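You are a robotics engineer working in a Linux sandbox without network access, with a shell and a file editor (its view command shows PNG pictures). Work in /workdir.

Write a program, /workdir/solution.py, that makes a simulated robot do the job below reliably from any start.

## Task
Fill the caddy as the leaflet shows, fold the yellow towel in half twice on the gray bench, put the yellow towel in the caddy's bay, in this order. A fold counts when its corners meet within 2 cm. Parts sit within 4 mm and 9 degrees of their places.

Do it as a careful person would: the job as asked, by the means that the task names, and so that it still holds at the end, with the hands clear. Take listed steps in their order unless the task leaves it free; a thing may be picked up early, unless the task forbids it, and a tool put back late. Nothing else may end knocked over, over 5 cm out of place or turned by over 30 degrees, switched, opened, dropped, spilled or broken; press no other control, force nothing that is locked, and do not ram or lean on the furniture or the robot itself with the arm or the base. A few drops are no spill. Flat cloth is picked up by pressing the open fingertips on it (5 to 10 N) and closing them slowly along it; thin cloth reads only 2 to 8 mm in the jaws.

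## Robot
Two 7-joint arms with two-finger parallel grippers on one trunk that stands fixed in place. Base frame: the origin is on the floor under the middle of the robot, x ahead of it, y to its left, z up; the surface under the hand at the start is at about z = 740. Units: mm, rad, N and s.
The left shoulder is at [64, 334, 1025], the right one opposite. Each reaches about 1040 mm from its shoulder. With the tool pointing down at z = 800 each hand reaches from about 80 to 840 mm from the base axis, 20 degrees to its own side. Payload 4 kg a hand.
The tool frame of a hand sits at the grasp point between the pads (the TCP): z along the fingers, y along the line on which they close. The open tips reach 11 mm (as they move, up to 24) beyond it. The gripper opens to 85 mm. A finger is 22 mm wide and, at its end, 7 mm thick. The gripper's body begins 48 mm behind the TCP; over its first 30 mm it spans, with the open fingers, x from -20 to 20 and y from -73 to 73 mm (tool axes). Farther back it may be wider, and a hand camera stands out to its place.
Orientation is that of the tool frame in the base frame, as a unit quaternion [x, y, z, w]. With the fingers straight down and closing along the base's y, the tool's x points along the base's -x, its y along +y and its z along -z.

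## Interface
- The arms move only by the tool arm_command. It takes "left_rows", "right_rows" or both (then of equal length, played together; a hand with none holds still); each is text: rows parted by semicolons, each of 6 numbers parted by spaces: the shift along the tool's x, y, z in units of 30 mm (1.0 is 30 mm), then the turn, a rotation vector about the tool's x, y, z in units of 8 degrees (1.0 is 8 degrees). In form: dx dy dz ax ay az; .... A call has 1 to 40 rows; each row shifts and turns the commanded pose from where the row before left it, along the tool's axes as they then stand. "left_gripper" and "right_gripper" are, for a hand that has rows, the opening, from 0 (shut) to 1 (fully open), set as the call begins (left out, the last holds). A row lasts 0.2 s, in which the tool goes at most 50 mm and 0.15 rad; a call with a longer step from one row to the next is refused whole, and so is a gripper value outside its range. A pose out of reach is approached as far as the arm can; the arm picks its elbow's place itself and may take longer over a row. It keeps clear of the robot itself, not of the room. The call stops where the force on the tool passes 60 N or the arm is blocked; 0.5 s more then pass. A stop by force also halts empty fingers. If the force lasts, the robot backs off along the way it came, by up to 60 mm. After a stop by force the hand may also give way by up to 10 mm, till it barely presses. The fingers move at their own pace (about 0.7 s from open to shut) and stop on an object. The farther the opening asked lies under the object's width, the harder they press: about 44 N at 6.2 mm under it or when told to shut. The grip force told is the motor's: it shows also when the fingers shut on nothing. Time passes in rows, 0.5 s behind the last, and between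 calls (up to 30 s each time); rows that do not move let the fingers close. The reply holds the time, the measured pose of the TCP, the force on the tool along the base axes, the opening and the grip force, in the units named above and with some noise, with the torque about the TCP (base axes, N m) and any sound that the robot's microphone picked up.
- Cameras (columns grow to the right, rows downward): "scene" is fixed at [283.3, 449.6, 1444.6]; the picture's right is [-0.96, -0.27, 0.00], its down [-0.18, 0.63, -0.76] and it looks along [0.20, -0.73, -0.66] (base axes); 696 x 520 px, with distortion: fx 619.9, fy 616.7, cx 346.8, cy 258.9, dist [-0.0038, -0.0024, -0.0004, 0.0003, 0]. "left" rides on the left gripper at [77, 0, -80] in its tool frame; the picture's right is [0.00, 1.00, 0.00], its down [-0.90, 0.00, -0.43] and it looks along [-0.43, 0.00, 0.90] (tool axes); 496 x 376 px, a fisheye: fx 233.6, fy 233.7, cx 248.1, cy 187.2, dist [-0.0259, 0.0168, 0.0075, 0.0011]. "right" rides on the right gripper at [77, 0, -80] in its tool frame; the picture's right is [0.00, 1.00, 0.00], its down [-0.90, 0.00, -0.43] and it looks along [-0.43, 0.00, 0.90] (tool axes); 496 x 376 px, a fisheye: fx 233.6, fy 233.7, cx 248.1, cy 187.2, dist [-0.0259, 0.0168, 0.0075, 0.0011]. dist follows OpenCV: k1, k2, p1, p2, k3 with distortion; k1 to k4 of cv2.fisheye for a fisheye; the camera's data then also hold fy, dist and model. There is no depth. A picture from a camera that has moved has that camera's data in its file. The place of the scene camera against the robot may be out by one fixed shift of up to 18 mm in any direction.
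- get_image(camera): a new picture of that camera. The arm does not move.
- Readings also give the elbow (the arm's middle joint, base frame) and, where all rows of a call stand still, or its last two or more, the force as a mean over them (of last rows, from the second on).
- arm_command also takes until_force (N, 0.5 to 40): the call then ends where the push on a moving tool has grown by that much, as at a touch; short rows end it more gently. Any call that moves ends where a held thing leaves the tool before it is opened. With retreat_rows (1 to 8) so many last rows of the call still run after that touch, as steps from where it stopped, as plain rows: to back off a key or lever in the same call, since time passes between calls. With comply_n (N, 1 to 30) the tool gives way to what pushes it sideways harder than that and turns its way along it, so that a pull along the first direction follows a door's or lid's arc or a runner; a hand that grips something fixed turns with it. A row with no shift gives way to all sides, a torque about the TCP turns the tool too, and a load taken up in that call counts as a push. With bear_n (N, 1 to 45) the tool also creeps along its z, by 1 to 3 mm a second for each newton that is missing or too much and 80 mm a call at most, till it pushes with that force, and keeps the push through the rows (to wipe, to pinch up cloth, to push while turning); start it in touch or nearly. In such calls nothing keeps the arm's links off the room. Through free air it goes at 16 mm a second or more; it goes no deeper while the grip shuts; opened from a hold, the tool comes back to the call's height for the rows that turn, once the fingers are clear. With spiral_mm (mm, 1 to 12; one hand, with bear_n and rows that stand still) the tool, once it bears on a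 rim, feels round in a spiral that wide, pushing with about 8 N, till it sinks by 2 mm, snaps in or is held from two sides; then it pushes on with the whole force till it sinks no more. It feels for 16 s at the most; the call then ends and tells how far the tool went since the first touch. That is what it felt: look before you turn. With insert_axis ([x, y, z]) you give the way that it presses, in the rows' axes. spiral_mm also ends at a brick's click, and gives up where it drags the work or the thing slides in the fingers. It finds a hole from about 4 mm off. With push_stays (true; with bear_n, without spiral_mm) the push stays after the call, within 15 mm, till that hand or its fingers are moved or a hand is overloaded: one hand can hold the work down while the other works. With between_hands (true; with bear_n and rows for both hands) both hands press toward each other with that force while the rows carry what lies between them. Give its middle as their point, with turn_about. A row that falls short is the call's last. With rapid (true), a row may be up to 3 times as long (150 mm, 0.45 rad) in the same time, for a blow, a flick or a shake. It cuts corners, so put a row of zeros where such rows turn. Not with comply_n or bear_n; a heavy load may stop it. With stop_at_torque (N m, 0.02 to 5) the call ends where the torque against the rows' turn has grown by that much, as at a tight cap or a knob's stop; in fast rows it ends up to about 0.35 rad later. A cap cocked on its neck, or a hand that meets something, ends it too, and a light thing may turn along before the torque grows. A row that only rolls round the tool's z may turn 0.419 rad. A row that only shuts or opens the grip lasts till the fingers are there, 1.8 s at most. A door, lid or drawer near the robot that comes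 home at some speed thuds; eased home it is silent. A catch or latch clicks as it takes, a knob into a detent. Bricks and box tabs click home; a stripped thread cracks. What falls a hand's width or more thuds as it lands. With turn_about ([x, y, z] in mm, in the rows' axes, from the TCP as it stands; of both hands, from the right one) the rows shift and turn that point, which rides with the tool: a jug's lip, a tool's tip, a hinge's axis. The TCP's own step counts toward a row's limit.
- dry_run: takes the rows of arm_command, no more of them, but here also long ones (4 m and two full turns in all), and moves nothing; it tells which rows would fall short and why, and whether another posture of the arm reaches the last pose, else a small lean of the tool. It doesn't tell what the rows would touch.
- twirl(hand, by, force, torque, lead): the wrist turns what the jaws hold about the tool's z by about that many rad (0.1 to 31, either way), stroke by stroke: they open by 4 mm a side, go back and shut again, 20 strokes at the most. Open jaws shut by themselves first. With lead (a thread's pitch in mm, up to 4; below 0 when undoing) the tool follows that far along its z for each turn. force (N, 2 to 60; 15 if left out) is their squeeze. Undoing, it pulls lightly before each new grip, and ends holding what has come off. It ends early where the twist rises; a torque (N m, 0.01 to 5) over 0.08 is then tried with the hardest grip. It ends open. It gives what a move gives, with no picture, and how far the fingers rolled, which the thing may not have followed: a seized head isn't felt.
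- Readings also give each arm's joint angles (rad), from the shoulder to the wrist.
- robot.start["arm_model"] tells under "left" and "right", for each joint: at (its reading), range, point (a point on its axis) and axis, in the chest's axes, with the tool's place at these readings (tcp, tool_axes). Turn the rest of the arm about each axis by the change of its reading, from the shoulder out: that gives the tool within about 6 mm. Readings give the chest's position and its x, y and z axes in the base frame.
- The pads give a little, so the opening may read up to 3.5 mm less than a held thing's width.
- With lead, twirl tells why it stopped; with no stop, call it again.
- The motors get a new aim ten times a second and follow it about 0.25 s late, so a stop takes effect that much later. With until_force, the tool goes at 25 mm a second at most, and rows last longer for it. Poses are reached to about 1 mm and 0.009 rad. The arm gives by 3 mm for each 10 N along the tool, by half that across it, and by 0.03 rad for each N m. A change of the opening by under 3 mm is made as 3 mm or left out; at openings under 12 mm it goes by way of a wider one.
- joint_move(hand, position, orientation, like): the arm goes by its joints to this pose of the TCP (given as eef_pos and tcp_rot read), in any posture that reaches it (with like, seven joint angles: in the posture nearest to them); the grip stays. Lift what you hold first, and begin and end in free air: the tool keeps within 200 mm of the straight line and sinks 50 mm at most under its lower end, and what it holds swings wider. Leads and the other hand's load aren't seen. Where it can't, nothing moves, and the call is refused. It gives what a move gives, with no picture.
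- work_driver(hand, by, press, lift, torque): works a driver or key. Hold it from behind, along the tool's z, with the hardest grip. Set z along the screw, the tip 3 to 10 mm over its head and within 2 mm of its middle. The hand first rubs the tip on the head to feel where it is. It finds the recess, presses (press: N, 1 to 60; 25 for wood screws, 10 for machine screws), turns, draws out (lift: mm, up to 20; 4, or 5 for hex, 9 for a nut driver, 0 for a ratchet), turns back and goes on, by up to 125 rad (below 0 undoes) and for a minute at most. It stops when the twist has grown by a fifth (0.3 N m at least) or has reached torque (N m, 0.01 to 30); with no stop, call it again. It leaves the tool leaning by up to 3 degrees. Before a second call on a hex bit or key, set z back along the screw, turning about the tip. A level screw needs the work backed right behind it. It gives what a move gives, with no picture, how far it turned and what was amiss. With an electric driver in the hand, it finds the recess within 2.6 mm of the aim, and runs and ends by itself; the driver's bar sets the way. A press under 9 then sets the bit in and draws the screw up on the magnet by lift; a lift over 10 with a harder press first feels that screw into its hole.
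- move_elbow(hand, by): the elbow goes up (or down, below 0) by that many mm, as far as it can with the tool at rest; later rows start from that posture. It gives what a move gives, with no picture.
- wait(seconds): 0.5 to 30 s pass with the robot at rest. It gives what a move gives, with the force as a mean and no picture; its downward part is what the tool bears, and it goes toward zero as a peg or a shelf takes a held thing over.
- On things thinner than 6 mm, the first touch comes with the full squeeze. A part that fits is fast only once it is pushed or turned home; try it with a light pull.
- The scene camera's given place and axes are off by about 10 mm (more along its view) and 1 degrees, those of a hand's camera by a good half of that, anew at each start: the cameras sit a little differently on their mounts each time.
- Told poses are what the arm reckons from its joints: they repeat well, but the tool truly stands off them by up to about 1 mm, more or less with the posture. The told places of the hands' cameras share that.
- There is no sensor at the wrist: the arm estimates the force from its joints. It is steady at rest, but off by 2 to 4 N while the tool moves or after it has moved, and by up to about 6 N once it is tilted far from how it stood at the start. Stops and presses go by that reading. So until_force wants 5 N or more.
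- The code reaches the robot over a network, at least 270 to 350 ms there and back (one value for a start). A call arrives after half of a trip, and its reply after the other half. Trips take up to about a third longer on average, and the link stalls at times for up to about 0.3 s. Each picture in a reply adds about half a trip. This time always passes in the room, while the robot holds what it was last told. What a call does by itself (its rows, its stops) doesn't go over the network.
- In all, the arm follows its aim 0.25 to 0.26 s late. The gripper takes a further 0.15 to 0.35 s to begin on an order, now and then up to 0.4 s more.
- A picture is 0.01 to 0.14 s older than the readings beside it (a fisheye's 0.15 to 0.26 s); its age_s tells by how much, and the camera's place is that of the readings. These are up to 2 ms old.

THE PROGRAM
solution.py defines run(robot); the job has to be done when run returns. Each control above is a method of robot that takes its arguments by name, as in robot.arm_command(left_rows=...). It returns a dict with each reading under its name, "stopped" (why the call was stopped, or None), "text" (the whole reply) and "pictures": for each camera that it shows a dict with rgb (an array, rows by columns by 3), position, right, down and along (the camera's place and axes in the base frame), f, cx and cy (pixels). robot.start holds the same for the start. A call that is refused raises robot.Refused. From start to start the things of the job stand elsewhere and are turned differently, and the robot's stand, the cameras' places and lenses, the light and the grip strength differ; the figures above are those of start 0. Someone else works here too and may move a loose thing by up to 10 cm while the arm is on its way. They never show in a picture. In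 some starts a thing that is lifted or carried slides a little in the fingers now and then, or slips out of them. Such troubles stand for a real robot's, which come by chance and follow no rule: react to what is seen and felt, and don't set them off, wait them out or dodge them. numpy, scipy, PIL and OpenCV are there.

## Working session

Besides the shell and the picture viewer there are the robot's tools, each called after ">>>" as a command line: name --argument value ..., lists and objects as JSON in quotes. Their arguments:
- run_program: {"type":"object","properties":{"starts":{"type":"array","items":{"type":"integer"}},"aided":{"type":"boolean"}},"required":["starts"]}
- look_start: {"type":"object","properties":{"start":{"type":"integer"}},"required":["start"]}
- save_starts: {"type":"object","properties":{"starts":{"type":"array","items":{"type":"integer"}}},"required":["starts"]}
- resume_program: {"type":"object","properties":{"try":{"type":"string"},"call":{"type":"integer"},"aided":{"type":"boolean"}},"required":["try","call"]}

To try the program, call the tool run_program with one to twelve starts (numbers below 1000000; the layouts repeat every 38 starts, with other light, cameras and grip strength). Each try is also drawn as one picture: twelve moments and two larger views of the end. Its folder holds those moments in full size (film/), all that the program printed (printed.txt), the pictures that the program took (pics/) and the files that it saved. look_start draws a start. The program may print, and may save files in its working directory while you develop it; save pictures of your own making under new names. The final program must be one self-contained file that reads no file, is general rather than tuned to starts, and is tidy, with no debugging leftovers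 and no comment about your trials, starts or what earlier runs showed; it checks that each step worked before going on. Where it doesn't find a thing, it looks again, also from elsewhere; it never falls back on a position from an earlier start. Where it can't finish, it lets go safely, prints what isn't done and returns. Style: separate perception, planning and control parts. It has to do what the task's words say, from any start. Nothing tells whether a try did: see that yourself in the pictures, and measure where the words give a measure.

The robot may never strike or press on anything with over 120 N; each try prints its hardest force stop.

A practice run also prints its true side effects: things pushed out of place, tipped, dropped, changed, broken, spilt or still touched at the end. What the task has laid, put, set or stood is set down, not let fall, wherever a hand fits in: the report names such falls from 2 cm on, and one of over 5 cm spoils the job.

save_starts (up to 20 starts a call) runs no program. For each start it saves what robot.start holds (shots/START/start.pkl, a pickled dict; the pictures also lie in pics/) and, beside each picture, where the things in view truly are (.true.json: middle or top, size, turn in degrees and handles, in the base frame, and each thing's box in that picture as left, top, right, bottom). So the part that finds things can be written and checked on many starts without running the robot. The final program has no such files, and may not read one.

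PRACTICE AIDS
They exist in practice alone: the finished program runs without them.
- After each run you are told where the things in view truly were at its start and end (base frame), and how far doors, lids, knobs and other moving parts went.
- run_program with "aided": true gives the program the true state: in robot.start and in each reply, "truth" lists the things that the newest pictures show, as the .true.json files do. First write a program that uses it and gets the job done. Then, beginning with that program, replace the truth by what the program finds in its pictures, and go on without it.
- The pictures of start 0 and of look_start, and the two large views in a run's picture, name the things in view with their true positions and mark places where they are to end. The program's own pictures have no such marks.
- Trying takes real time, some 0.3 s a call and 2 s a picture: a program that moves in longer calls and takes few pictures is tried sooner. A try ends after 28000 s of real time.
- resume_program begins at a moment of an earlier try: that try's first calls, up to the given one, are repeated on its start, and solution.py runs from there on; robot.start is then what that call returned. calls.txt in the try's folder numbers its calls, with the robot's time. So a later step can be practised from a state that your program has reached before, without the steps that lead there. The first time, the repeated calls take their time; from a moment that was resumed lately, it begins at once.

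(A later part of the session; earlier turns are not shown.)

```bash
cd /workdir && cat src/42_survey.py src/44_pack.py src/90_dev.py exp/fill.py
```

```text
# ============================================================================
# Control: looking round
# ============================================================================

PARKED = {"left": Pose([400, 330, 1090], hand_down(-20)), "right": Pose([400, -560, 1090], hand_down(10))}
SURVEY = ((380, -650, 0), (660, -650, 15), (660, -350, 25), (380, -350, 0))
SECOND_SURVEY = ((640, -150, 30), (300, -150, 10), (300, -500, 10), (560, -480, 20))


def sweep(arm, stations):
    """Views from high over the bench, before anything is known about it."""
    views = []
    for x, y, lean in stations:
        R = hand_down(10, lean)
        goal = Pose(vec(x, y, 1130) - R @ CAMERA_AT, R)
        arm.run(arm.reach.way(arm.aim, [goal], arm.joints)[0])
        if not arm.is_at(goal):
            arm.regroup(goal)
        views.append(arm.look())
    return views


def rise_and_park(arm):
    goals = [arm.pose.at_height(max(arm.pose.p[2], SAFE_Z)), PARKED[arm.side]]
    arm.run(arm.reach.way(arm.aim, goals, arm.joints)[0])
    if not arm.is_at(goals[-1]):
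        arm.regroup(goals[-1])


def survey(rig):
    """Find the furniture, calibrate the right camera on the caddy's insert and find the parts."""
    arm, views = rig.right, []
    rise_and_park(rig.left)
    for stations in (SURVEY, SECOND_SURVEY):
        views += sweep(arm, stations)
        caddy = find_caddy(views)
        furniture = caddy and (find_board(views, caddy), find_leaflet(views, caddy))
        if furniture and all(furniture):
            break
    else:
        raise Trouble("the caddy, the drying board or the leaflet was not found")
    scene = Scene(find_bench(views), caddy, *furniture)
    calibrate_camera(arm, scene, views)
    scene.bench = find_bench(views)
    scene.board = find_board(views, scene.caddy) or scene.board
    scene.leaflet = find_leaflet(views, scene.caddy) or scene.leaflet
    scene.check_stands(views)
    for part in KIT:
        if part not in scene.parts and not scene.seek(part, views):
            comb_bench(arm, scene, part, views)
    return scene


def calibrate_camera(arm, scene, far):
    """Find how the camera sits on its mount, and with it the caddy's exact place."""
    insert = scene.caddy.apply(vec(-95, 0, 20))
    relief = Relief(scene, extra=KIT[-1].shapes(scene.stand(KIT[-1])))
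    for turn in (0, 15):
        near = []
        for facing, aside, height in ((0, 130, 290), (-80, 0, 175), (0, -50, 185), (80, 0, 175)):
            point = insert + vec(0, aside, 0)
            camera = point + height * (UP + 0.25 * heading(facing + turn))
            near.append(arm.look_at(point, camera, relief, facing + turn))
        fit = calibrate([view for view in near if view], far, scene.caddy, KIT, arm.mount)
        if fit is not None:
            arm.mount, scene.caddy = fit
            return
    raise Trouble(f"the {arm.side} camera could not be set by the caddy's insert")


def comb_bench(arm, scene, part, views=None):
    """Look over the bench place by place till a part is found."""
    x0, _, y0, _ = scene.bench
    views = [] if views is None else views
    for dx, dy in ((40, 450), (40, 220), (250, 220), (440, 220), (440, 470), (250, 450), (250, 700), (40, 700), (250, 930)):
        point = vec(x0 + dx, y0 + dy, BENCH_Z)
        view = arm.look_at(point, point + 330 * UP, Relief(scene))
        if view is not None:
            views.append(view)
            if scene.seek(part, views[-6:]) and inspect(arm, scene, part, scene.parts[part].pose.apply(part.middle)):
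                return
    raise Trouble(f"the {part.name} was not found")


def inspect(arm, scene, part, point, radius=60.0):
    """Look for a part round a point from three sides."""
    point, relief = at_height(point, BENCH_Z + 15), Relief(scene)
    height = 220 + 0.5 * radius
    offsets = [0.4 * height * heading(angle) + height * UP for angle in (180, -60, 60)]
    views = [arm.look_at(point, point + offset, relief) for offset in offsets]
    views = [view for view in views if view]
    if len(views) < 2 or not scene.seek(part, views, point, radius):
        return False
    scene.parts[part].inspected = True
    return True


def find_caddy_again(arm, scene, load):
    """Look for the caddy from high up, with the points of a load in the tool frame."""
    middle, views = scene.caddy.p, []
    for aside in (-70, 70):
        pose = vantage(arm.reach, Relief(scene), middle, middle + vec(0, aside, 380), arm.joints)
        arm.go(pose, Relief(scene), load=load)
        views.append(arm.look())
    guess = find_caddy(views)
    if guess is None or not any(scene.confirm_caddy(view, [view.tool.apply(load)], guess) for view in views):
        raise Trouble("the caddy was not found again")


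# ============================================================================
# Control: filling the caddy
# ============================================================================

HOLE_DEPTH = INSERT_Z - FLOOR_Z
# Where a part is tried if it lands on its hole's rim: along the pads, and across them.
PROBES = ((0, 0), (1.6, 0), (-1.6, 0), (0, 1.3), (0, -1.3), (3.2, 0), (-3.2, 0), (4.8, 0), (-4.8, 0))
BLADE_PROBES = ((0, 0), (0, 1.3), (0, -1.3), (1.8, 0), (-1.8, 0))


class Packer:
    """Takes the parts to their holes, one by one."""

    def __init__(self, arm, scene):
        self.arm, self.scene = arm, scene

    def fill(self):
        for part in KIT:
            for _ in range(8):
                if self.scene.is_seated(part):
                    break
                self.advance(part)
            else:
                raise Trouble(f"the {part.name} could not be set in its hole")

    def advance(self, part):
        """Move a part once, and find out where that has left it."""
        arm, scene = self.arm, self.scene
        found = scene.parts[part]
        if tilt_of(found.pose) > 3 and not found.inspected:
            self.find_again(part, found.pose.apply(part.middle), 60)
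        plan = plan_step(arm.reach, scene, part)
        if plan is None:
            raise Trouble(f"there is no way to take hold of the {part.name}")
        try:
            held = self.pick(part, plan)
            if distance(plan.target.p, scene.hole(part).p) < 1:
                self.insert(part, plan, held)
            else:
                self.set_down(part, plan.grip, plan.target, held)
        except Trouble as trouble:
            print(f"{part.name}: {trouble}")
            last = arm.pose.p if part not in scene.parts else scene.parts[part].pose.p
            self.let_go(part)
            self.find_again(part, last, 170)

    def find_again(self, part, near, radius):
        if not inspect(self.arm, self.scene, part, near, radius):
            comb_bench(self.arm, self.scene, part)

    def let_go(self, part):
        """Open the jaws, after lowering whatever is still in them till it rests, and rise."""
        arm = self.arm
        if part not in self.scene.parts and arm.holds():
            arm.move(arm.pose.at_height(BENCH_Z), until_force=8)
        arm.set_opening(min(arm.width + 16, FULL_OPENING))
        arm.shift(max(880 - arm.pose.p[2], 20) * UP, step=25)

    def sighted(self, part, plan, views, allowance=0.0):
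        """Keep a plan on its part, which the last of the views must still show; tells the pose of the grasp."""
        before = self.scene.parts[part]
        if not self.scene.confirm(part, views[-1:], allowance):
            raise Trouble("it is not where it was")
        if len(views) > 1:
            self.scene.parts[part] = before
            self.scene.confirm(part, views, allowance)
        plan.start = self.scene.parts[part].pose @ before.pose.inverse() @ plan.start
        return plan.start @ plan.grip.tool

    def pick(self, part, plan):
        """Grip a part and lift it off; tells its pose in the tool frame."""
        arm, grip, relief = self.arm, plan.grip, Relief(self.scene)
        above = (plan.start @ grip.tool).shifted(70 * UP)
        arm.go(beside(arm.reach, above, 70) if part.is_blade else above, relief, grip.opening)
        views = [arm.look()]
        grasp = self.sighted(part, plan, views)
        arm.move(grasp.shifted(70 * UP), grasp.shifted(55 * UP), settle=0)
        if arm.move(grasp, until_force=12):
            raise Trouble("the fingers met something")
        grasp = self.sighted(part, plan, views + [arm.look()], 0.17)
        if not arm.is_at(grasp, 1.5):
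            arm.move(grasp, step=4)
        held = centred(part, arm.pose.inverse() @ plan.start, grip)
        arm.set_opening(0)
        if abs(arm.width - grip.width) > 3.5:
            raise Trouble("the jaws did not close on it")
        del self.scene.parts[part]
        arm.shift(25 * UP, step=12, settle=0)
        return held

    def carry(self, part, target, held):
        """Bring a held part over a target pose; tells a view from there and how it now sits in the fingers."""
        arm = self.arm
        arm.go((target @ held.inverse()).shifted(32 * UP), Relief(self.scene), load=held.apply(part.vertices))
        view = arm.look()
        if not arm.holds():
            raise Trouble("it slipped from the fingers")
        return view, self.scene.held_pose(part, view, held)

    def insert(self, part, plan, held):
        arm, scene = self.arm, self.scene
        target = scene.caddy.inverse() @ plan.target
        for _ in range(3):
            view, held = self.carry(part, scene.caddy @ target, held)
            if not scene.confirm_caddy(view, part.shapes(arm.pose @ held)):
                find_caddy_again(arm, scene, held.apply(part.vertices))
            place = scene.caddy @ target @ held.inverse()
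            if arm.is_at(place.shifted(32 * UP), 8):
                break
        if not self.feel_into_hole(part, place):
            arm.shift(25 * UP, step=12)
            grip = replace(plan.grip, tool=held.inverse())
            aside, _ = best_target(arm.reach, Relief(scene), grip, aside_targets(arm.reach, scene, part, 0), arm.joints)
            if aside is None:
                raise Trouble("it did not go into its hole")
            return self.set_down(part, grip, aside, held)
        scene.parts[part] = Finding(scene.hole(part), 0.0, False)
        if not scene.confirm_in_hole(part, self.release(plan.grip)):
            scene.parts[part].pose = scene.hole(part).shifted(10 * UP)
            raise Trouble("it does not stand in its hole")

    def feel_into_hole(self, part, place):
        """Lower a held part into its hole, trying round about if it lands on the rim.

        A blade that stops part way down has turned in the fingers on an end of its slot.
        """
        arm = self.arm
        across = unit(at_height(place.R[:, 1], 0))
        for along, sideways in BLADE_PROBES if part.is_blade else PROBES:
            bottom = place.shifted(along * np.cross(across, UP) + sideways * across)
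            arm.move(bottom.shifted((HOLE_DEPTH + 4) * UP), step=8)
            for force in (8, 14):
                arm.move(bottom.shifted(-3 * UP), until_force=force)
                short = arm.pose.p[2] - bottom.p[2]
                if not 2.5 < short < HOLE_DEPTH - 3:
                    break
            if not arm.holds():
                raise Trouble("it slipped from the fingers")
            if short < HOLE_DEPTH - 4:
                return short < 2.5 or not part.is_blade
            arm.shift(5 * UP, settle=0)
        return False

    def set_down(self, part, grip, target, held):
        _, held = self.carry(part, target, held)
        place = target @ held.inverse()
        self.arm.move(place.shifted(16 * UP), step=10, settle=0)
        self.arm.move(place.shifted(-8 * UP), until_force=15 if part.is_blade else 7)
        self.scene.parts[part] = Finding(target, 0.0, True, inspected=True)
        if not self.scene.confirm(part, self.release(grip)):
            raise Trouble("it is not as it was set down")

    def release(self, grip):
        """Ease off, open the jaws and rise; tells two views of what they held."""
        arm = self.arm
        arm.move(arm.pose, settle=0)
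        arm.set_opening(grip.release)
        arm.shift(85 * UP, step=20)
        views = [arm.look()]
        arm.go(beside(arm.reach, arm.aim, 90), Relief(self.scene))
        return views + [arm.look()]


import builtins, os, time, pickle, json
np.set_printoptions(precision=1, suppress=True, linewidth=170)
_log = open('log.txt', 'w')
def log(*a): builtins.print(*a, file=_log, flush=True)
try: START = int(os.getcwd().split('start')[-1])
except ValueError: START = -1
class Spy:
    """wraps the robot: logs calls, keeps truth"""
    def __init__(s, robot):
        s.r = robot; s.start = robot.start; s.Refused = robot.Refused; s.t0 = time.time(); s.n = 0
        s.truth = {}; s.rec = []; s.last = robot.start; s.note(robot.start)
    def note(s, r):
        for t in r.get('truth') or []: s.truth[t['name']] = t
    def __getattr__(s, name):
        f = getattr(s.r, name)
        def g(**kw):
            r = f(**kw); s.n += 1; s.note(r)
            if name == 'get_image':
                log(f"#{s.n} img {kw['camera']}")
                s.rec.append(dict(n=s.n, camera=kw['camera'], truth=r.get('truth'), reading={k: v for k, v in s.last.items() if k not in ('pictures', 'text', 'truth', 'arm_model')}))
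                pickle.dump(s.rec, open('rec.pkl', 'wb'))
            elif name != 'dry_run':
                s.last = r
                hs = [h for h in ('left', 'right') if h + '_rows' in kw or kw.get('hand') == h]
                opts = {k: (round(v, 2) if isinstance(v, float) else v) for k, v in kw.items() if 'rows' not in k and k not in ('position', 'orientation', 'like', 'hand')}
                if 'out of reach' in r['text'] or 'fell short' in r['text']: log('!! SHORT', [l[:160] for l in r['text'].split('\n') if 'reach' in l or 'short' in l][:1])
                extra = [l for l in r['text'].split('\n') if l and l.split(':')[0] not in r and not l.startswith('truth')]
                log(f"  #{s.n} {name[:5]} t{r['time']} r{time.time()-s.t0:.0f}", *[f"{h[0]}{np.array(r[h+'_eef_pos'])} F{np.array(r[h+'_wrist_force'])} w{r[h+'_width']} q{np.array(r[h+'_joint angles'])[2:]}" for h in hs], opts or '', (r['stopped'] or '')[:75], *extra)
            return r
        return g
    def at(s, name):
        t = s.truth[name]; return np.array(t.get('centre', t.get('top')), float)
def for_cam(c, R): return Pose(np.array(c, float) - R @ CAMERA_AT, R)
def wrapm(cls, name, after):
    f = getattr(cls, name)
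    def g(self, *a, **k):
        r = f(self, *a, **k); after(self, r, *a, **k); return r
    setattr(cls, name, g)
def hook(spy):
    def err(part, pose):
        t = spy.truth.get(part.name)
        return f"err{pose.apply(part.middle) - t['centre']} tilt {tilt_of(pose):.1f}/{t['tilt']}" + (f" yaw {wrap(pose.yaw - t['yaw'] - 90, 90):.1f}" if part.turns else '') if t else ''
    def found(tag):
        def after(sc, r, part, *a, **k):
            f = sc.parts.get(part); log('>', tag, part.name, r, f and f'{f.likeness:.2f} ' + err(part, f.pose))
        return after
    for n in ('confirm', 'confirm_in_hole', 'seek'): wrapm(Scene, n, found(n))
    wrapm(Scene, 'held_pose', lambda sc, r, part, view, exp: log('> held', 'slid' if distance(r.p, exp.p) > 0.01 else 'same', r.p - exp.p, f'L{likeness(sc.sights(part, [view], view.tool.p), view.tool @ r):.2f}', err(part, view.tool @ r)))
    def cad(sc, r, *a):
        t = spy.truth['green caddy']; log('> caddy', r, np.round(sc.caddy.p[:2], 2).tolist(), f'{sc.caddy.yaw:.2f}', t['centre'], t['yaw'] + 90)
    wrapm(Scene, 'confirm_caddy', cad)
    f = Packer.feel_into_hole
    def lower(self, part, place):
        r = f(self, part, place); log('> lowered', r, self.arm.pose.p - place.p); return r
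    Packer.feel_into_hole = lower
    g = Packer.pick
    def pick(self, part, plan):
        fl = lambda P: f"{wrap(bearing(P.R[:,1])+90):.0f}/{np.degrees(np.arcsin(P.R[2,0])):.0f}"
        log('>> PLAN', part.name, f'{plan.cost:.1f}', (plan.start @ plan.grip.tool).p, fl(plan.start @ plan.grip.tool), '->', (plan.target @ plan.grip.tool).p, fl(plan.target @ plan.grip.tool), plan.grip.opening)
        return g(self, part, plan)
    Packer.pick = pick
def print(*a): log('!!', *a); builtins.print(*a)
def run(robot):
    spy = Spy(robot); rig = Rig(spy); hook(spy)
    try:
        scene = survey(rig); log('> mount', rig.right.mount.round(2).tolist())
        Packer(rig.right, scene).fill()
    except Trouble as t: print('FAILED', t)
    rise_and_park(rig.right)
```

```bash
cd /workdir && cat exp/_tw.py exp/t7.py exp/t11.py; cat src/34_grips.py | head -90; cat build.sh lg.sh; cat dev.py
```

```text
def corners(spy): return np.array(spy.truth['yellow towel']['own_corners'] if 'own_corners' in spy.truth['yellow towel'] else [v for k, v in spy.truth['yellow towel'].items() if 'corner' in k][0], float)
def print(*a): log('!!', *a)
def go1(arm, pose, opening=None):
    path, slack = arm.reach.way(arm.aim, pose if isinstance(pose, list) else [pose], arm.joints)
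    arm.run(path, opening)
    if not arm.is_at(path[-1]): print('regroup', arm.side, slack); arm.regroup(path[-1])
def both(rig, pairs, **kw):
    return rig.move({rig.left: [p[0] for p in pairs], rig.right: [p[1] for p in pairs]}, **kw)
def still2(rig, rows, opening=None, **kw):
    return rig.play({a: [a.aim] * rows for a in (rig.left, rig.right)}, opening, 0, **kw)
def state(spy, rig, tag):
    C = corners(spy); t = spy.truth['yellow towel']
    print(tag, 'w', rig.left.width, rig.right.width, 'C', C.round().astype(int).tolist(), [v for k, v in t.items() if 'open' in k])
def edge_poses(a, b, n, op=28, inset=-4, side=12, z=767.5):
    """a: left corner, b: right corner, n: outward normal"""
    u = unit(at_height(a - b, 0)); f = bearing(u); n = np.cross(u, UP) * np.sign(np.cross(u, UP) @ n)
    return tuple(Pose(at_height(c - n * (inset + op / 2) - s * u * side, z), hand_down(f if s > 0 else f + 180)) for c, s in ((a, 1), (b, -1)))
def pinch2(rig, g, op=28, force=7):
    both(rig, [tuple(p.shifted(25 * UP) for p in g), g], step=20, opening=op)
    still2(rig, 4, bear_n=force); still2(rig, 1, 0, bear_n=force); print('pinch', rig.left.width, rig.right.width, rig.left.pose.p[2], rig.right.pose.p[2])
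def pair(x, y, z, w, lean=0):
    return tuple(Pose([x, y + s * w / 2, z], rot_y(-lean) @ hand_down(90 * s)) for s in (1, -1))
def edge_of(C, d):
    e = C[np.argsort(-(C @ d))[:2]]; return e[np.argsort(-e[:, 1])]
def overview(spy, rig, tag, x, y):
    both(rig, [tuple(a.aim.shifted(70 * UP) for a in (rig.left, rig.right))], step=25, settle=0)
    both(rig, [(Pose([450, 480, 1000], hand_down(90)), Pose([x, y - 60, 980], hand_down(-90, 15)))], opening=85); rig.right.look(); state(spy, rig, tag)
def flip(p): return Pose(p.p, p.R @ rot_z(180))
def pr2(*a): l, r = pr(*a); return l, flip(r)
def pr(c, f, w, lean=0, splay=(0, 0)):
    return tuple(Pose(np.array(c, float) + s * w / 2 * heading(f + 90), rot_z(f) @ rot_y(-lean) @ hand_down(90 * s, k)) for s, k in zip((1, -1), splay))
def look_over(spy, rig, tag, c):
    both(rig, [tuple(a.aim.shifted(70 * UP) for a in (rig.left, rig.right))], step=25, settle=0)
    go1(rig.left, Pose([450, 480, 1000], hand_down(90)))
    go1(rig.right, Pose([c[0], c[1] - 60, 960], hand_down(-90, 15)), 85); rig.right.look(); state(spy, rig, tag)
def spread(spy):
    C = corners(spy); return round(max(distance(a, b) for a in C for b in C))
def sweep_pinch(rig, g, inward, op, force=7, share=0.5):
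    both(rig, [tuple(p.shifted(40 * UP) for p in g), g], step=25, opening=op)
    still2(rig, 6, bear_n=force); z = rig.left.pose.p[2], rig.right.pose.p[2]
    n = int(round(op / 4.4))
    rig.play({a: between(a.aim, a.aim.shifted(share * (op - 4) * inward), n) for a in (rig.left, rig.right)}, 0, 1, bear_n=force)
    print('pinch', z, rig.left.width, rig.right.width, rig.left.pose.p, rig.right.pose.p)
def run(robot):
    spy = Spy(robot); rig = Rig(spy); L, R = rig.left, rig.right; X = vec(1, 0, 0); Y = vec(0, 1, 0)
    R.look(); C = corners(spy); xm = 547; yl, yr = 121 - 14, -9 + 9; W = yl - yr; yc = (yl + yr) / 2; op = 70; S = (0, -8)
    g = pr([xm, yc, 748 + fingertip_reach(op)], 0, W, 0, S)
    both(rig, [pr([xm, yc, 900], 0, W + 160, 0, S), pr([xm, yc, 850], 0, W, 0, S), g], opening=op, step=30)
    still2(rig, 6, bear_n=10); still2(rig, 1, 0, bear_n=10); print('pinch', L.width, R.width, L.pose.p, R.pose.p); L.look(); state(spy, rig, 'pinched')
    P = lambda x, z, lean=0: tuple(p.backed(24) for p in pr([x, yc, z], 0, W, lean, S))
    both(rig, [P(xm - 20, 850), P(460, 905), P(320, 905), P(320, 830)], step=20, settle=3, opening=0); state(spy, rig, 'hang'); L.look()
    both(rig, [P(400, 790, -20), P(480, 765, -35), P(550, 755, -35)], step=15, settle=2); state(spy, rig, 'laid'); L.look()
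    still2(rig, 1, 16); state(spy, rig, 'opened')
    both(rig, [(L.aim.backed(40), R.aim.backed(40))], step=8)
    look_over(spy, rig, 'fold2', [480, yc]); print('spread', spread(spy))
def run(robot):
    spy = Spy(robot); rig = Rig(spy); L, R = rig.left, rig.right; X = vec(1, 0, 0)
    v = R.look(); cad = Pose([610, -217, 740], rot_z(6))
    xe, yc = 569, 58
    op = 85
    def rel(tag):
        C = corners(spy); t = R.pose; f = unit(at_height(t.R[:, 1], 0)); print(tag, R.width, (np.c_[(C - t.p) @ f, (C - t.p) @ np.cross(UP, f), C[:, 2]]).round().astype(int).tolist(), spread(spy))
    H = lambda p, z, f, lean=0: Pose(at_height(p, z), rot_z(f) @ rot_y(-lean) @ hand_down(90)).backed(24)
    p = vec(xe + 4 - op / 2, yc, 0)
    go1(R, H(p, 850, 0), op); R.move(H(p, 740, 0), step=25); R.hold_still(6, bear_n=10); rel('down')
    rig.play({R: between(R.aim, R.aim.shifted(-0.5 * (op - 4) * X), 18)}, 0, 1, bear_n=10); R.look(); rel('pinched')
    p = R.pose.p; B = lambda y: cad.apply(vec(55, y, 0))
    R.move(H(p + 15 * X, 752, 0), step=10, opening=0); rel('up')
    R.move(H(p + [80, 10, 0], 752, -20), H(p + [130, 0, 0], 752, -55), H(B(235), 752, -84), step=12); R.look(); rel('turned')
    R.move(H(B(205), 790, -84), H(B(130), 795, -84), step=15); R.look(); rel('at rim')
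    R.move(H(B(60), 790, -84), H(B(30), 775, -84), H(B(-12), 756, -84), step=15, settle=2); R.look(); rel('in')
    R.set_opening(op); R.shift(40 * UP, step=10); R.look(); R.move(H(B(0), 930, -84), opening=85); R.look(); rel('end')
# ============================================================================
# Planning: how to take a part and put it somewhere
# ============================================================================

MARGIN_COSTS = np.array([5.0, 2.0, 0.6, 0.0])
AWKWARD = 9.0     # cost beyond which a part is rather stood up first than taken straight to its hole
PAD_DEPTH = 11.0  # how far from the fingertips the pads meet a part


@dataclass
class Grip:
    """A way to hold a part: the tool's pose in the part's frame, and the jaws' openings."""
    tool: Pose
    width: float
    opening: float
    cost: float = 0.0

    @property
    def release(self):
        return min(self.width + 12, FULL_OPENING)


@dataclass
class Transfer:
    """A grip on a part that is at `start` and is to go to `target`."""
    grip: Grip
    start: Pose
    target: Pose
    cost: float


def grips(part, pose):
    """Grips with the fingers across the part and pointing down, more or less."""
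    def grip(point, R, width, extra, cost):
        tool = Pose(point, R).backed(fingertip_reach(width) - PAD_DEPTH)
        return Grip(tool, width, min(width + extra, FULL_OPENING), cost + 0.8 * (extra < 20))

    upward = pose.R[2]
    upright = abs(upward[2]) > 0.95
    if part.is_blade:
        spins, holds = ((0, 180), ((12, BLADE_LENGTH),)) if abs(upward[0]) > 0.9 else ((90, -90), part.holds)
    else:
        spins, holds = range(0, 360, 15) if upright else bearing(upward) + vec(0, 180, 18, -18, 162, 198), part.holds
    for spin, lean in itertools.product(spins, range(-180, 180, 15 if upright and not part.is_blade else 5)):
        R = hand_down(spin, lean)
        if (pose.R @ R)[2, 2] < -0.5:
            for (rank, (height, width)), extra in itertools.product(enumerate(holds), (22, 10)):
                if not part.has_flats(height) or abs(wrap(spin, 90)) < 5:
                    yield grip(height * UP, R, width, extra, 0.2 * rank ** 2 + 3 * abs((pose.R @ R)[2, 1]))
    if not (upright or part.is_blade) and part.height < FULL_OPENING - 15:
        for side, lean, aside, extra in itertools.product((90, -90), range(-45, 46, 15), (0, 6, -6), (22, 10)):
            R = pose.R.T @ hand_down(bearing(pose.R[:, 2]) + side, lean)
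            yield grip(part.middle + aside * R[:, 0], R, part.height, extra, 2 + abs(aside) / 6)


def posture_cost(reach, poses):
    """How awkward tool poses are for the arm; infinite out of its reach."""
    q, slack = reach.posture(poses)
    R = stacked(poses)[1]
    lean, camera_low = np.arccos(np.clip(-R[:, 2, 2], -1, 1)), np.maximum(-R[:, 2, 0], 0)
    cost = (4 * np.maximum(0.5 - slack, 0) + 1.5 * lean ** 2 + camera_low + 0.4 * np.abs(q[:, 4])
            + 0.12 * q[:, 6] ** 2 + 4 * np.maximum(0.45 - np.abs(q[:, 5]), 0))
    return np.where(slack > 0.04, cost, np.inf), q


def room_cost(reliefs, poses, opening, width):
    """How tight tool poses are; infinite where the hand would touch. The fingers may go round the part."""
    fingers, body = hand_points(opening)
    fingers = np.vstack([fingers, hand_points(width)[0]])
    free = (reliefs[0].rise(poses, fingers) < -0.9) & (reliefs[1].rise(poses, body) < -8)
    return np.where(free, MARGIN_COSTS[:, None], np.inf).min(axis=0)


def raised_off_floor(grip, part, pose):
    """The grip with the fingertips kept over what the part rests on; None if too little of it is then held."""
    tool, floor = pose @ grip.tool, pose.apply(part.vertices)[:, 2].min()
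    lowest = min(tool.apply(box_corners(*pad))[:, 2].min() for pad in hand_boxes(grip.width)[:2])
    lift = max(floor + 1.5 - lowest, 0)
    bite = tool.apply(vec(0, 0, fingertip_reach(grip.width) - PAD_DEPTH))[2] - lowest - lift
    if bite < 1.4:
        return None
    tool = pose.inverse() @ tool.shifted(lift * UP)
    return Grip(tool, grip.width, grip.opening, grip.cost + 0.3 * max(7 - bite, 0))


def feasible_grips(reach, reliefs, part, pose):
    """The best grips of each kind that the arm can take, each with its cost and joint angles."""
    options = [raised_off_floor(grip, part, pose) for grip in grips(part, pose)]
    kinds = {}
    for grip in filter(None, options):
#!/bin/bash
# build.sh [experiment...]: concatenate the sources into solution.py
cd /workdir
if [ -n "$1" ]; then cat $(ls src/[0-8]*.py) src/90_dev.py $(for e in "$@"; do echo exp/$e.py; done) > solution.py; else cat $(ls src/[0-8]*.py) > solution.py; fi
python3 -m py_compile solution.py && wc -l solution.py
#!/bin/bash
# lg.sh RUN [pattern]: summary lines of a run's log
d=$(ls -d /workdir/runs/$1* | head -${3:-9}); for r in $d; do echo "== ${r##*/}"; grep -- "${2:-^!!}" $r/log.txt | cut -c1-200; done
import glob,pickle,json,sys,os
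_src=''.join(open(f).read() for f in sorted(glob.glob('/workdir/src/[0-8]*.py')))
exec(compile(_src,'src','exec'))
np.set_printoptions(precision=1,suppress=True,linewidth=170)
def loadpic(path):
    d=json.load(open(path[:-4]+'.json')); d['rgb']=cv2.imread(path)[:,:,::-1].copy(); return d
def pics(run,cam=''):
    fs=sorted(glob.glob(f'/workdir/runs/{run}/pics/*{cam}.png'),key=lambda x:int(x.split('/')[-1].split('_')[0]))
    return [f for f in fs if not f.split('/')[-1].startswith('000')]
def views(run,cam='',mount=np.zeros(6)):
    out=[]
    rs=[r for r in recs(run) if cam in r['camera']]
    for f,r in zip(pics(run,cam)[-len(rs):],rs):
        h=r['camera']; g=r['reading']; v=View(loadpic(f),mount,Pose(g[h+'_eef_pos'],Rotation.from_quat(g[h+'_tcp_rot']).as_matrix()),g[h+'_width']); v.truth={t['name']:t for t in r['truth'] or []}; v.n=r['n']; v.side=h; out.append(v)
    return out
def u8(a): return np.clip(a,0,255).astype(np.uint8)
def recs(run): return pickle.load(open(f'/workdir/runs/{run}/rec.pkl','rb'))
def truth0(i):
    T={}
    for c in ('scene','left','right'):
        for t in json.load(open(f'/workdir/shots/{i%38}/pics/000_{c}.true.json'))['things']: T[t['name']]=t
    return T
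def plane(v,P,x0,x1,y0,y1,res,z=0):
    X,Y=np.meshgrid(np.arange(x1,x0,-res),np.arange(y1,y0,-res),indexing='ij')
    m=v.project(P.apply(np.stack([X,Y,0*X+z],-1))).astype(np.float32)
    return u8(cv2.remap(v.rgb,m[...,0],m[...,1],cv2.INTER_CUBIC))
def show(ims,cols,scale=1,labels=None,path='/workdir/tmp/m.png'):
    h=max(i.shape[0] for i in ims); w=max(i.shape[1] for i in ims); rows=-(-len(ims)//cols)
    M=np.zeros((rows*h,cols*w,3),np.uint8)
    for k,i in enumerate(ims):
        i=u8(i)
        if i.ndim==2: i=np.dstack([i]*3)
        M[k//cols*h:k//cols*h+i.shape[0],k%cols*w:k%cols*w+i.shape[1]]=i[:,:,::-1]
    M=cv2.resize(M,None,fx=scale,fy=scale,interpolation=cv2.INTER_AREA if scale<1 else cv2.INTER_CUBIC)
    for k,l in enumerate(labels or []): cv2.putText(M,str(l),(int(k%cols*w*scale)+3,int(k//cols*h*scale)+13),0,0.45,(0,255,255),1)
    cv2.imwrite(path,M)
def caddy_true(i):
    t=truth0(i)['green caddy']; return Pose([*t['centre'][:2],740],rot_z(t['yaw']+90))
def true_pose(part,t):
    R=rot_z(t['yaw']+90)
    return Pose(np.array(t['centre'])-R@part.middle*[1,1,0]-[0,0,t['centre'][2]-t['foot_top_z'][0]],R)
def draw(v,part,pose,im,k=1,o=(0,0),col=(0,255,0)):
    for vert,c in part.pieces:
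        h=cv2.convexHull(((v.project(pose.apply(vert))-o+0.5)*k-0.5).astype(np.float32)); cv2.polylines(im,[np.round(h*16).astype(np.int32)],True,col,1,cv2.LINE_AA,4)
def crop(v,part,pose,half=40,k=3,more=()):
    c=np.round(v.project(pose.apply(part.middle))).astype(int)-half
    im=cv2.warpAffine(u8(v.rgb),np.float32([[k,0,(0.5-c[0])*k-0.5],[0,k,(0.5-c[1])*k-0.5]]),(2*half*k,2*half*k),flags=cv2.INTER_CUBIC)
    draw(v,part,pose,im,k,c)
    for p in more: draw(v,part,p,im,k,c,(255,0,255))
    return im
PART={p.name:p for p in KIT}
def scene_of(st):
    M=pickle.load(open('/workdir/tmp/mounts.pkl','rb')); m,cp,cR=M[st]; C=Pose(cp,cR); vs=views(f'011_start{st}','right',m)[:4]
    be=find_bench(vs); L=find_leaflet(vs,C) or Pose([be[0]+570,be[2]+690,740])
    return Scene(be,C,find_board(vs,C),L),vs
import re
def mount_of(run):
    for l in open(f'/workdir/runs/{run}/log.txt'):
        if l.startswith('> mount'): return np.array(eval(l[8:]))
def events(run,pat):
    out=[];last=None
    for l in open(f'/workdir/runs/{run}/log.txt'):
        m=re.match(r'#(\d+) img',l)
        if m: last=int(m.group(1))
        if re.search(pat,l): out.append((last,l.strip()))
    return out
```

```bash
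cd /workdir && for f in t1 t2 t3 t4 t5 t6 t8 t9 t10; do echo "## $f"; cat exp/$f.py; done; sed -n 150,182p src/34_grips.py; cat tmp/t20.py; ls runs | tr '\n' ' '
```

```text
## t1
def run(robot):
    spy = Spy(robot); rig = Rig(spy); L, R = rig.left, rig.right
    L.look(); log(spy.truth['yellow towel']); C = corners(spy)
    far = C[np.argsort(-C[:, 0])[:2]]; a, b = far[np.argsort(-far[:, 1])]
    u = unit(at_height(a - b, 0)); n = np.cross(u, UP); f = bearing(u); print('edge', distance(a, b), f)
    op = 32
    def at(c, s, inset, side, z): return Pose(at_height(c - n * (inset + op / 2) - s * u * side, z), hand_down(f if s > 0 else f + 180))
    gl, gr = at(a, 1, 8, 12, 768), at(b, -1, 1, 12, 768)
    go1(L, gl.at_height(900), op); go1(R, gr.at_height(900), op)
    both(rig, [(gl, gr)], step=30)
    still2(rig, 3, bear_n=7); L.look(); R.look()
    still2(rig, 4, 0, bear_n=7); state(spy, rig, 'pinched'); L.look(); R.look()
    Y = (gl.p[1] + gr.p[1]) / 2; W = distance(gl.p, gr.p)
    def P(x, z, w=W): return Pose([x, Y + w / 2, z], hand_down(90)), Pose([x, Y - w / 2, z], hand_down(-90))
    both(rig, [P(680, 800)], step=15, opening=0); state(spy, rig, 'lifted'); L.look(); R.look()
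    both(rig, [P(600, 960), P(600, 1070), P(720, 1070)], step=25, settle=4); state(spy, rig, 'hang'); L.look(); R.look()
    both(rig, [P(720, 1025), P(670, 985), P(480, 800), P(420, 775)], step=25, settle=2); state(spy, rig, 'laid'); L.look(); R.look()
    C = corners(spy); far = C[np.argsort(-C[:, 0])[:2]]; a, b = far[np.argsort(-far[:, 1])]
    u = unit(at_height(a - b, 0)); n = np.cross(u, UP); f = bearing(u)
    el, er = at(a, 1, 8, 12, 768), at(b, -1, 1, 12, 768); sl, sr = L.aim, R.aim
    arc = [tuple(between(s, e, 12)[k].shifted(UP * 100 * np.sin(np.pi * (k + 1) / 12) ** 0.8) for s, e in ((sl, el), (sr, er))) for k in range(11)] + [(el.at_height(772), er.at_height(772))]
    both(rig, arc, step=30, settle=2); state(spy, rig, 'folded'); L.look(); R.look()
    still2(rig, 3, op); state(spy, rig, 'opened'); L.look(); R.look()
    both(rig, [(L.aim.shifted(60 * UP), R.aim.shifted(60 * UP))], step=20); state(spy, rig, 'up'); L.look(); R.look()
    both(rig, [(Pose([560, 450, 1000], hand_down(90)), Pose([600, 60, 1000], hand_down(-90, 15)))], opening=85); state(spy, rig, 'end'); R.look()
## t2
def run(robot):
    spy = Spy(robot); rig = Rig(spy); L, R = rig.left, rig.right
    L.look()
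    trials = [(7, (32, 1, 12), (32, -4, 12)), (7, (44, -2, 12), (44, 9, 12)), (7, (25, -2, 12), (32, 4, 12)), (12, (32, -2, 12), (32, -2, 20)),
              (4, (32, -2, 12), (32, -2, 6)), (7, (36, -8, 12), (36, -2, 12)), (7, (50, -2, 20), (25, -4, 20)), (7, (32, -2, 6), (32, -2, 12))]
    for k, (force, *vs) in enumerate(trials):
        C = corners(spy); far = C[np.argsort(-C[:, 0])[:2]]; a, b = far[np.argsort(-far[:, 1])]
        u = unit(at_height(a - b, 0)); n = np.cross(u, UP); f = bearing(u)
        def at(c, s, op, inset, side): return Pose(at_height(c - n * (inset + op / 2) - s * u * side, 767.5), hand_down(f if s > 0 else f + 180))
        g = at(a, 1, *vs[0]), at(b, -1, *vs[1])
        if k == 0:
            L.regroup(g[0].at_height(950)); go1(R, g[1].at_height(900))
        both(rig, [tuple(p.at_height(790) for p in g), g], step=20, left_gripper=vs[0][0] / 85, right_gripper=vs[1][0] / 85)
        still2(rig, 1, 0, bear_n=force) if k % 2 else (still2(rig, 2, bear_n=force), still2(rig, 1, 0, bear_n=force))
        w = L.width, R.width; z = L.pose.p[2], R.pose.p[2]
        both(rig, [tuple(p.at_height(795) for p in g)], step=15, opening=0); L.look(); R.look()
        C2 = corners(spy); idx = [int(np.argmin(np.linalg.norm(C - c, axis=1))) for c in (a, b)]
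        held = [np.array([n, u * s, UP]) @ (C2[i] - arm.pose.p) for i, arm, s in zip(idx, (L, R), (1, -1))]; w2 = L.width, R.width
        both(rig, [tuple(p.at_height(769) for p in g)], step=15)
        still2(rig, 1, left_gripper=vs[0][0] / 85, right_gripper=vs[1][0] / 85)
        both(rig, [tuple(p.at_height(800) for p in g)], step=15); R.look()
        C3 = corners(spy)
        for j in (0, 1): print(force, vs[j], 'z', z[j], 'w', w[j], w2[j], 'corner', held[j], 'after', np.array([n, u * (1 - 2 * j), UP]) @ (C3[idx[j]] - C[idx[j]]))
## t3
def run(robot):
    spy = Spy(robot); rig = Rig(spy); L, R = rig.left, rig.right; X = vec(1, 0, 0)
    L.look(); g = edge_poses(*edge_of(corners(spy), X), X)
    L.regroup(g[0].at_height(950)); go1(R, g[1].at_height(900))
    pinch2(rig, g); Y = 140; W = distance(g[0].p, g[1].p)
    both(rig, [pair(610, Y, 800, W), pair(450, Y, 980, W), pair(330, Y, 1075, W)], step=25, settle=4, opening=0); state(spy, rig, 'hang'); R.look()
    both(rig, [pair(370, Y, 1040, W), pair(690, Y, 790, W, 15), pair(720, Y, 770, W, 15)], step=25, settle=1); state(spy, rig, 'laid'); R.look()
    still2(rig, 1, 28); overview(spy, rig, 'lay1', 560, Y)
    g = edge_poses(*edge_of(corners(spy), -X), -X); W = distance(g[0].p, g[1].p)
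    both(rig, [tuple(p.at_height(900) for p in g)], opening=28); pinch2(rig, g); x = g[0].p[0]
    both(rig, [pair(x, Y, 800, W), pair(x + 30, Y, 980, W), pair(330, Y, 1075, W)], step=25, settle=4, opening=0); state(spy, rig, 'hang'); R.look()
    both(rig, [pair(370, Y, 1040, W), pair(690, Y, 790, W, 15), pair(720, Y, 785, W, 15)], step=25, settle=1); R.look(); state(spy, rig, 'laid')
    e = edge_poses(*edge_of(corners(spy), -X), -X, 44, 0, z=772); s = L.aim, R.aim; print('target', e[0].p, e[1].p)
    mid = tuple(Pose(at_height((a.p + b.p) / 2, 765 + 125), b.R) for a, b in zip(s, e))
    both(rig, [mid, tuple(p.shifted(12 * UP) for p in e), e], step=20, settle=2); R.look(); state(spy, rig, 'folded')
    still2(rig, 1, 28); state(spy, rig, 'opened'); R.look(); L.look()
    overview(spy, rig, 'fold1', 500, Y)
## t4
def run(robot):
    spy = Spy(robot); rig = Rig(spy); L, R = rig.left, rig.right; X = vec(1, 0, 0); Y = vec(0, 1, 0)
    R.look()
    trials = [(10, (36, -4, 13, 5), (50, -4, 13, 3.5)), (7, (62, -3, 13, 0), (62, 8, 13, 0)), (25, (40, -3, 13, 0), (40, -3, 13, 3)), (7, (82, -3, 13, 0), (82, 8, 13, 0))]
    for k, (force, *vs) in enumerate(trials):
        C = corners(spy); g = []
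        for s, (op, inset, side, tilt) in zip((1, -1), vs):
            two = C[np.argsort(-s * C[:, 1])[:2]]; x, y = two[:, 0].min(), s * (s * two[:, 1]).max()
            g.append(Pose([two[:, 0].max() + side, y - s * (inset + op / 2), 748], rot_x(-s * tilt) @ hand_down(0)).backed(fingertip_reach(op)))
        gr = dict(left_gripper=vs[0][0] / 85, right_gripper=vs[1][0] / 85)
        both(rig, [tuple(p.at_height(830) for p in g), g], step=25, **gr)
        still2(rig, 6, bear_n=force); z = L.pose.p[2], R.pose.p[2]; still2(rig, 1, 0, bear_n=force); print('pinch', z, L.width, R.width)
        both(rig, [tuple(p.at_height(815) for p in g)], step=15, opening=0); L.look(); R.look(); state(spy, rig, f'{force} {vs}')
        both(rig, [tuple(p.at_height(773) for p in g)], step=15)
        still2(rig, 1, **gr)
        both(rig, [tuple(p.at_height(830) for p in g)], step=15); L.look(); R.look(); state(spy, rig, '   after')
## t5
def run(robot):
    spy = Spy(robot); rig = Rig(spy); L, R = rig.left, rig.right
    R.look()
    go1(L, Pose([450, 560, 1000], hand_down(90)))
    trials = [(110, 85, 7, 13), (200, 60, 7, 13), (110, 60, 20, 13), (200, 85, 7, 4), (155, 45, 35, 13)]
    for k, (y, op, force, side) in enumerate(trials):
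        g = Pose([456 + side, y, 748], hand_down(-180)).backed(fingertip_reach(op))
        go1(R, [g.at_height(850), g], op)
        R.hold_still(6, bear_n=force); z = R.pose.p[2]; R.hold_still(1, 0, bear_n=force); print('pinch', y, op, force, side, z, R.width)
        R.move(g.at_height(810), step=15, opening=0); R.look(); state(spy, rig, '  up')
        R.move(g.at_height(773), step=15)
        R.hold_still(1, op)
        R.move(g.at_height(840), step=15); R.look(); state(spy, rig, '  after')
## t6
def run(robot):
    spy = Spy(robot); rig = Rig(spy); L, R = rig.left, rig.right; X = vec(1, 0, 0); Y = vec(0, 1, 0)
    R.look(); print(R.reach.limit)
    g = edge_poses(*edge_of(corners(spy), -X), -X); W = distance(g[0].p, g[1].p); c = (g[0].p + g[1].p) / 2
    g = g[0], flip(g[1]); go1(R, g[1].at_height(900), 28); go1(L, g[0].at_height(900), 28); pinch2(rig, g)
    xc, yt = 530, 160
    both(rig, [pr2(at_height(c, 800), 0, W), pr2([c[0] + 50, c[1], 980], 0, W), pr2([480, 150, 1068], 0, W)] + [pr2([480 + 50 * s, 150 + (yt + 70 - 150) * s, 1068], -90 * s, W, 0, (12 * s, 0)) for s in (0.2, 0.4, 0.6, 0.8, 1)], step=25, settle=6, opening=0); state(spy, rig, 'hang'); R.look()
    both(rig, [pr2([xc, yt + 30, 1040], -90, W, 0, (12, 0)), pr2([xc, yt - 270, 830], -90, W, 15)], step=25, settle=1); R.look(); state(spy, rig, 'laid')
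    C = corners(spy); e = C[np.argsort(-C[:, 1])[:2]]; e = e[np.argsort(-e[:, 0])]
    e = edge_poses(*e, Y, 44, 0, z=772); s = L.aim, R.aim; e = e[0], flip(e[1]); print('target', e[0].p, e[1].p)
    mid = tuple(Pose(at_height((a.p + b.p) / 2, 765 + 125), b.R) for a, b in zip(s, e))
    both(rig, [mid, tuple(p.shifted(12 * UP) for p in e), e], step=20, settle=2); R.look(); state(spy, rig, 'folded')
    still2(rig, 1, 28); state(spy, rig, 'opened')
    look_over(spy, rig, 'fold1', [xc, yt - 75])
## t8
def spread(spy):
    C = corners(spy); return max(distance(a, b) for a in C for b in C)
def run(robot):
    spy = Spy(robot); rig = Rig(spy); L, R = rig.left, rig.right; X = vec(1, 0, 0); Y = vec(0, 1, 0)
    R.look(); xm = 555; yl, yr = 121 - 15, -9 + 9; W = yl - yr; yc = (yl + yr) / 2; op = 60; S = (-5, -5)
    home = L.pose; tip = home.apply(vec(0, 0, 24))
    for name, pose in (('same', home), ('shift', home.shifted(4 * X)), ('yaw', home.turned(rot_z(15), tip)), ('tilt', home.turned(rot_y(12), tip).shifted(2 * UP)), ('tilt-', home.turned(rot_y(-12), tip).shifted(2 * UP))):
        L.set_opening(18); L.move(pose); L.set_opening(0); L.move(home); L.look(); print(name, L.width)
        if L.width < 6.5: break
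    P = lambda x, z, lean=0: pr([x, yc, z], 0, W, lean, S)
    both(rig, [P(xm, 930), P(430, 945)], step=15, settle=6, opening=0); state(spy, rig, 'hang'); R.look(); L.look()
    both(rig, [P(440, 905), P(590, 790), P(620, 772)], step=15, settle=2); state(spy, rig, 'laid'); R.look(); L.look()
    still2(rig, 1, 16); state(spy, rig, 'opened')
    both(rig, [P(622, 780), P(650, 786), P(660, 830)], step=8)
    look_over(spy, rig, 'fold2', [540, yc]); print('spread', spread(spy))
## t9
def run(robot):
    spy = Spy(robot); rig = Rig(spy); L, R = rig.left, rig.right; X = vec(1, 0, 0); Y = vec(0, 1, 0)
    R.look(); C = corners(spy); yl, yr = 125 - 16, -9 + 10; W = yl - yr; yc = (yl + yr) / 2; op = 50; S = (0, -8)
    P = lambda x, z, lean=0: tuple(p.backed(24) for p in pr([x, yc, z], 0, W, lean, S))
    x = 396 - 4 + op / 2
    both(rig, [pr([x, yc, 900], 0, W + 160, 0, S), P(x, 850)], opening=op)
    sweep_pinch(rig, P(x, 744), X, op, 10); L.look(); state(spy, rig, 'pinched')
    both(rig, [P(x + 20, 780), P(x + 40, 960), P(320, 1060), P(320, 970)], step=25, settle=3, opening=0); state(spy, rig, 'hang'); L.look()
    both(rig, [P(480, 880, 10), P(690, 790, 15)], step=25, settle=1); state(spy, rig, 'laid'); L.look()
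    C = corners(spy); e = C[np.argsort(C[:, 0])[:2]].mean(axis=0); xe = e[0] + 38
    both(rig, [P((690 + xe) / 2, 860), P(xe, 765), P(xe, 756)], step=20, settle=2); state(spy, rig, 'folded'); L.look()
    still2(rig, 1, op); state(spy, rig, 'opened'); L.look()
    look_over(spy, rig, 'fold2', [xe + 50, yc]); print('spread', spread(spy))
## t10
def run(robot):
    spy = Spy(robot); rig = Rig(spy); L, R = rig.left, rig.right; X = vec(1, 0, 0); Y = vec(0, 1, 0)
    R.look(); go1(L, Pose([690, 130, 900], hand_down(90))); go1(R, Pose([420, 110, 900], hand_down(90)))
    def cs(tag):
        C = corners(spy).round().astype(int).tolist(); print(tag, 'R', R.width, C[0], C[1], ' L', L.width, C[3], C[2])
    for force, op, *vs in eval(open('/workdir/tmp/trials').read()):
        C = corners(spy); g = []; sh = {}
        for arm, s, (inset, side, tilt, share) in zip((L, R), (1, -1), vs):
            two = C[np.argsort(-s * C[:, 0])[:2]]; y, x = two[:, 1].min(), s * (s * two[:, 0]).max()
            g.append(Pose([x - s * (inset + op / 2), y - side, 748], rot_y(s * tilt) @ hand_down(90)).backed(fingertip_reach(op)))
            sh[arm] = -s * share * (op - 4) * X
        cs(f'{force} {op} {vs}\n!!     before')
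        both(rig, [tuple(p.at_height(830) for p in g), g], step=25, opening=op)
        still2(rig, 6, bear_n=force); n = int(round(op / 4.4))
        rig.play({a: between(a.aim, a.aim.shifted(sh[a]), n) for a in (L, R)}, 0, 1, bear_n=force); cs('    pinch '); L.look(); R.look()
        h = L.pose, R.pose
        for dz, dx in ((12, 0), (70, 15)):
            both(rig, [(h[0].shifted(dz * UP - dx * X), h[1].shifted(dz * UP + dx * X))], step=15, opening=0); cs(f'    up {dz}')
        L.look(); R.look()
        both(rig, [h], step=15)
        rig.play({a: between(a.aim, a.aim.shifted(-sh[a]), n) for a in (L, R)}, op, 1, bear_n=force)
        both(rig, [tuple(p.at_height(830) for p in g)], step=15); L.look(); R.look()
    cs('end')

def beside(reach, pose, length):
    """A tool pose moved along the jaws' line, to the side that suits the arm."""
    poses = [pose.shifted(side * length * unit(at_height(pose.R[:, 1], 0))) for side in (1, -1)]
    return poses[posture_cost(reach, poses)[0].argmin()]


def hole_targets(scene, part):
    hole, turns = scene.hole(part), part.turns or 24
    return [(hole @ Pose(np.zeros(3), rot_z(360 * k / turns)), 0.0) for k in range(turns)]


def aside_targets(reach, scene, part, tilt):
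    """Poses of a part standing (tilt 0) or lying on free spots, each with the cost of taking it up again."""
    targets = []
    for spot, yaw in itertools.product(Relief(scene, without=part).free_spots(scene), range(0, 360, 30)):
        pose = resting(part, rot_z(yaw) @ rot_y(tilt), spot, spot[2])
        hands = [hand_down(yaw + 180, 40), hand_down(yaw, -35)] if tilt else [hand_down(yaw + 90), hand_down(yaw - 90)]
        targets.append((pose, posture_cost(reach, [Pose(spot + 35 * UP, R) for R in hands])[0].min()))
    return targets


def plan_step(reach, scene, part):
    """A transfer into the part's hole or, failing that, one that leaves it better placed."""
    plan = plan_transfer(reach, scene, part, hole_targets(scene, part))
    if plan is not None and plan.cost < AWKWARD:
        return plan
    standing = plan_transfer(reach, scene, part, aside_targets(reach, scene, part, 0))
    if plan is not None and (standing is None or standing.cost > plan.cost - 1 or tilt_of(plan.start) < 20):
        return plan
    return standing or plan_transfer(reach, scene, part, aside_targets(reach, scene, part, part.lying))


import sys; sys.path.insert(0,'/workdir')
from dev import *
for i in range(38):
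    T=truth0(i); b=T['gray bench']['top']; c=T['green caddy']; C=caddy_true(i)
    cs=C.apply(box_corners(-156,156,-106,106,0,0)); lf=[t for n,t in T.items() if 'leaf' in n or 'instr' in n]
    tw=T['yellow towel']
    print(i,'x0',round(b[0]-390),'yL',round(b[1]+690),'caddy',C.p[:2].round(),round(wrap(C.yaw)),'left',cs[:,1].max().round(),'room',round(b[1]+690-cs[:,1].max()),'bay',C.apply(BAY_MIDDLE)[:2].round(),'tw',np.round(tw['centre'][:2]), [ (np.round(t.get('centre',t.get('top'))[:2]),t.get('yaw')) for t in lf])
print(truth0(0)['yellow towel']); print(truth0(0).keys())
st=pickle.load(open('shots/0/start.pkl','rb')); print(st['arm_model']['left']['range'])
003_start0 004_start0 004_start11 004_start7 005_start0 005_start11 005_start7 006_start0 006_start11 006_start7 007_start0 007_start11 007_start7 008_start0 008_start11 008_start14 008_start7 009_start7 010_start7 011_start0 011_start13 011_start18 011_start2 011_start21 011_start26 011_start29 011_start30 011_start31 011_start4 011_start8 011_start9 012_start29 013_start29 014_start11 015_start0 015_start11 015_start26 015_start9 016_start0 016_start9 017_start0 017_start11 017_start26 017_start9 018_start7 019_start7 020_start7 021_start7 022_start7 023_start7 024_start7 025_start7 026_start7 027_start7 028_start7 029_start7 030_start7 031_start7 032_start7 033_start7 034_start7 
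```

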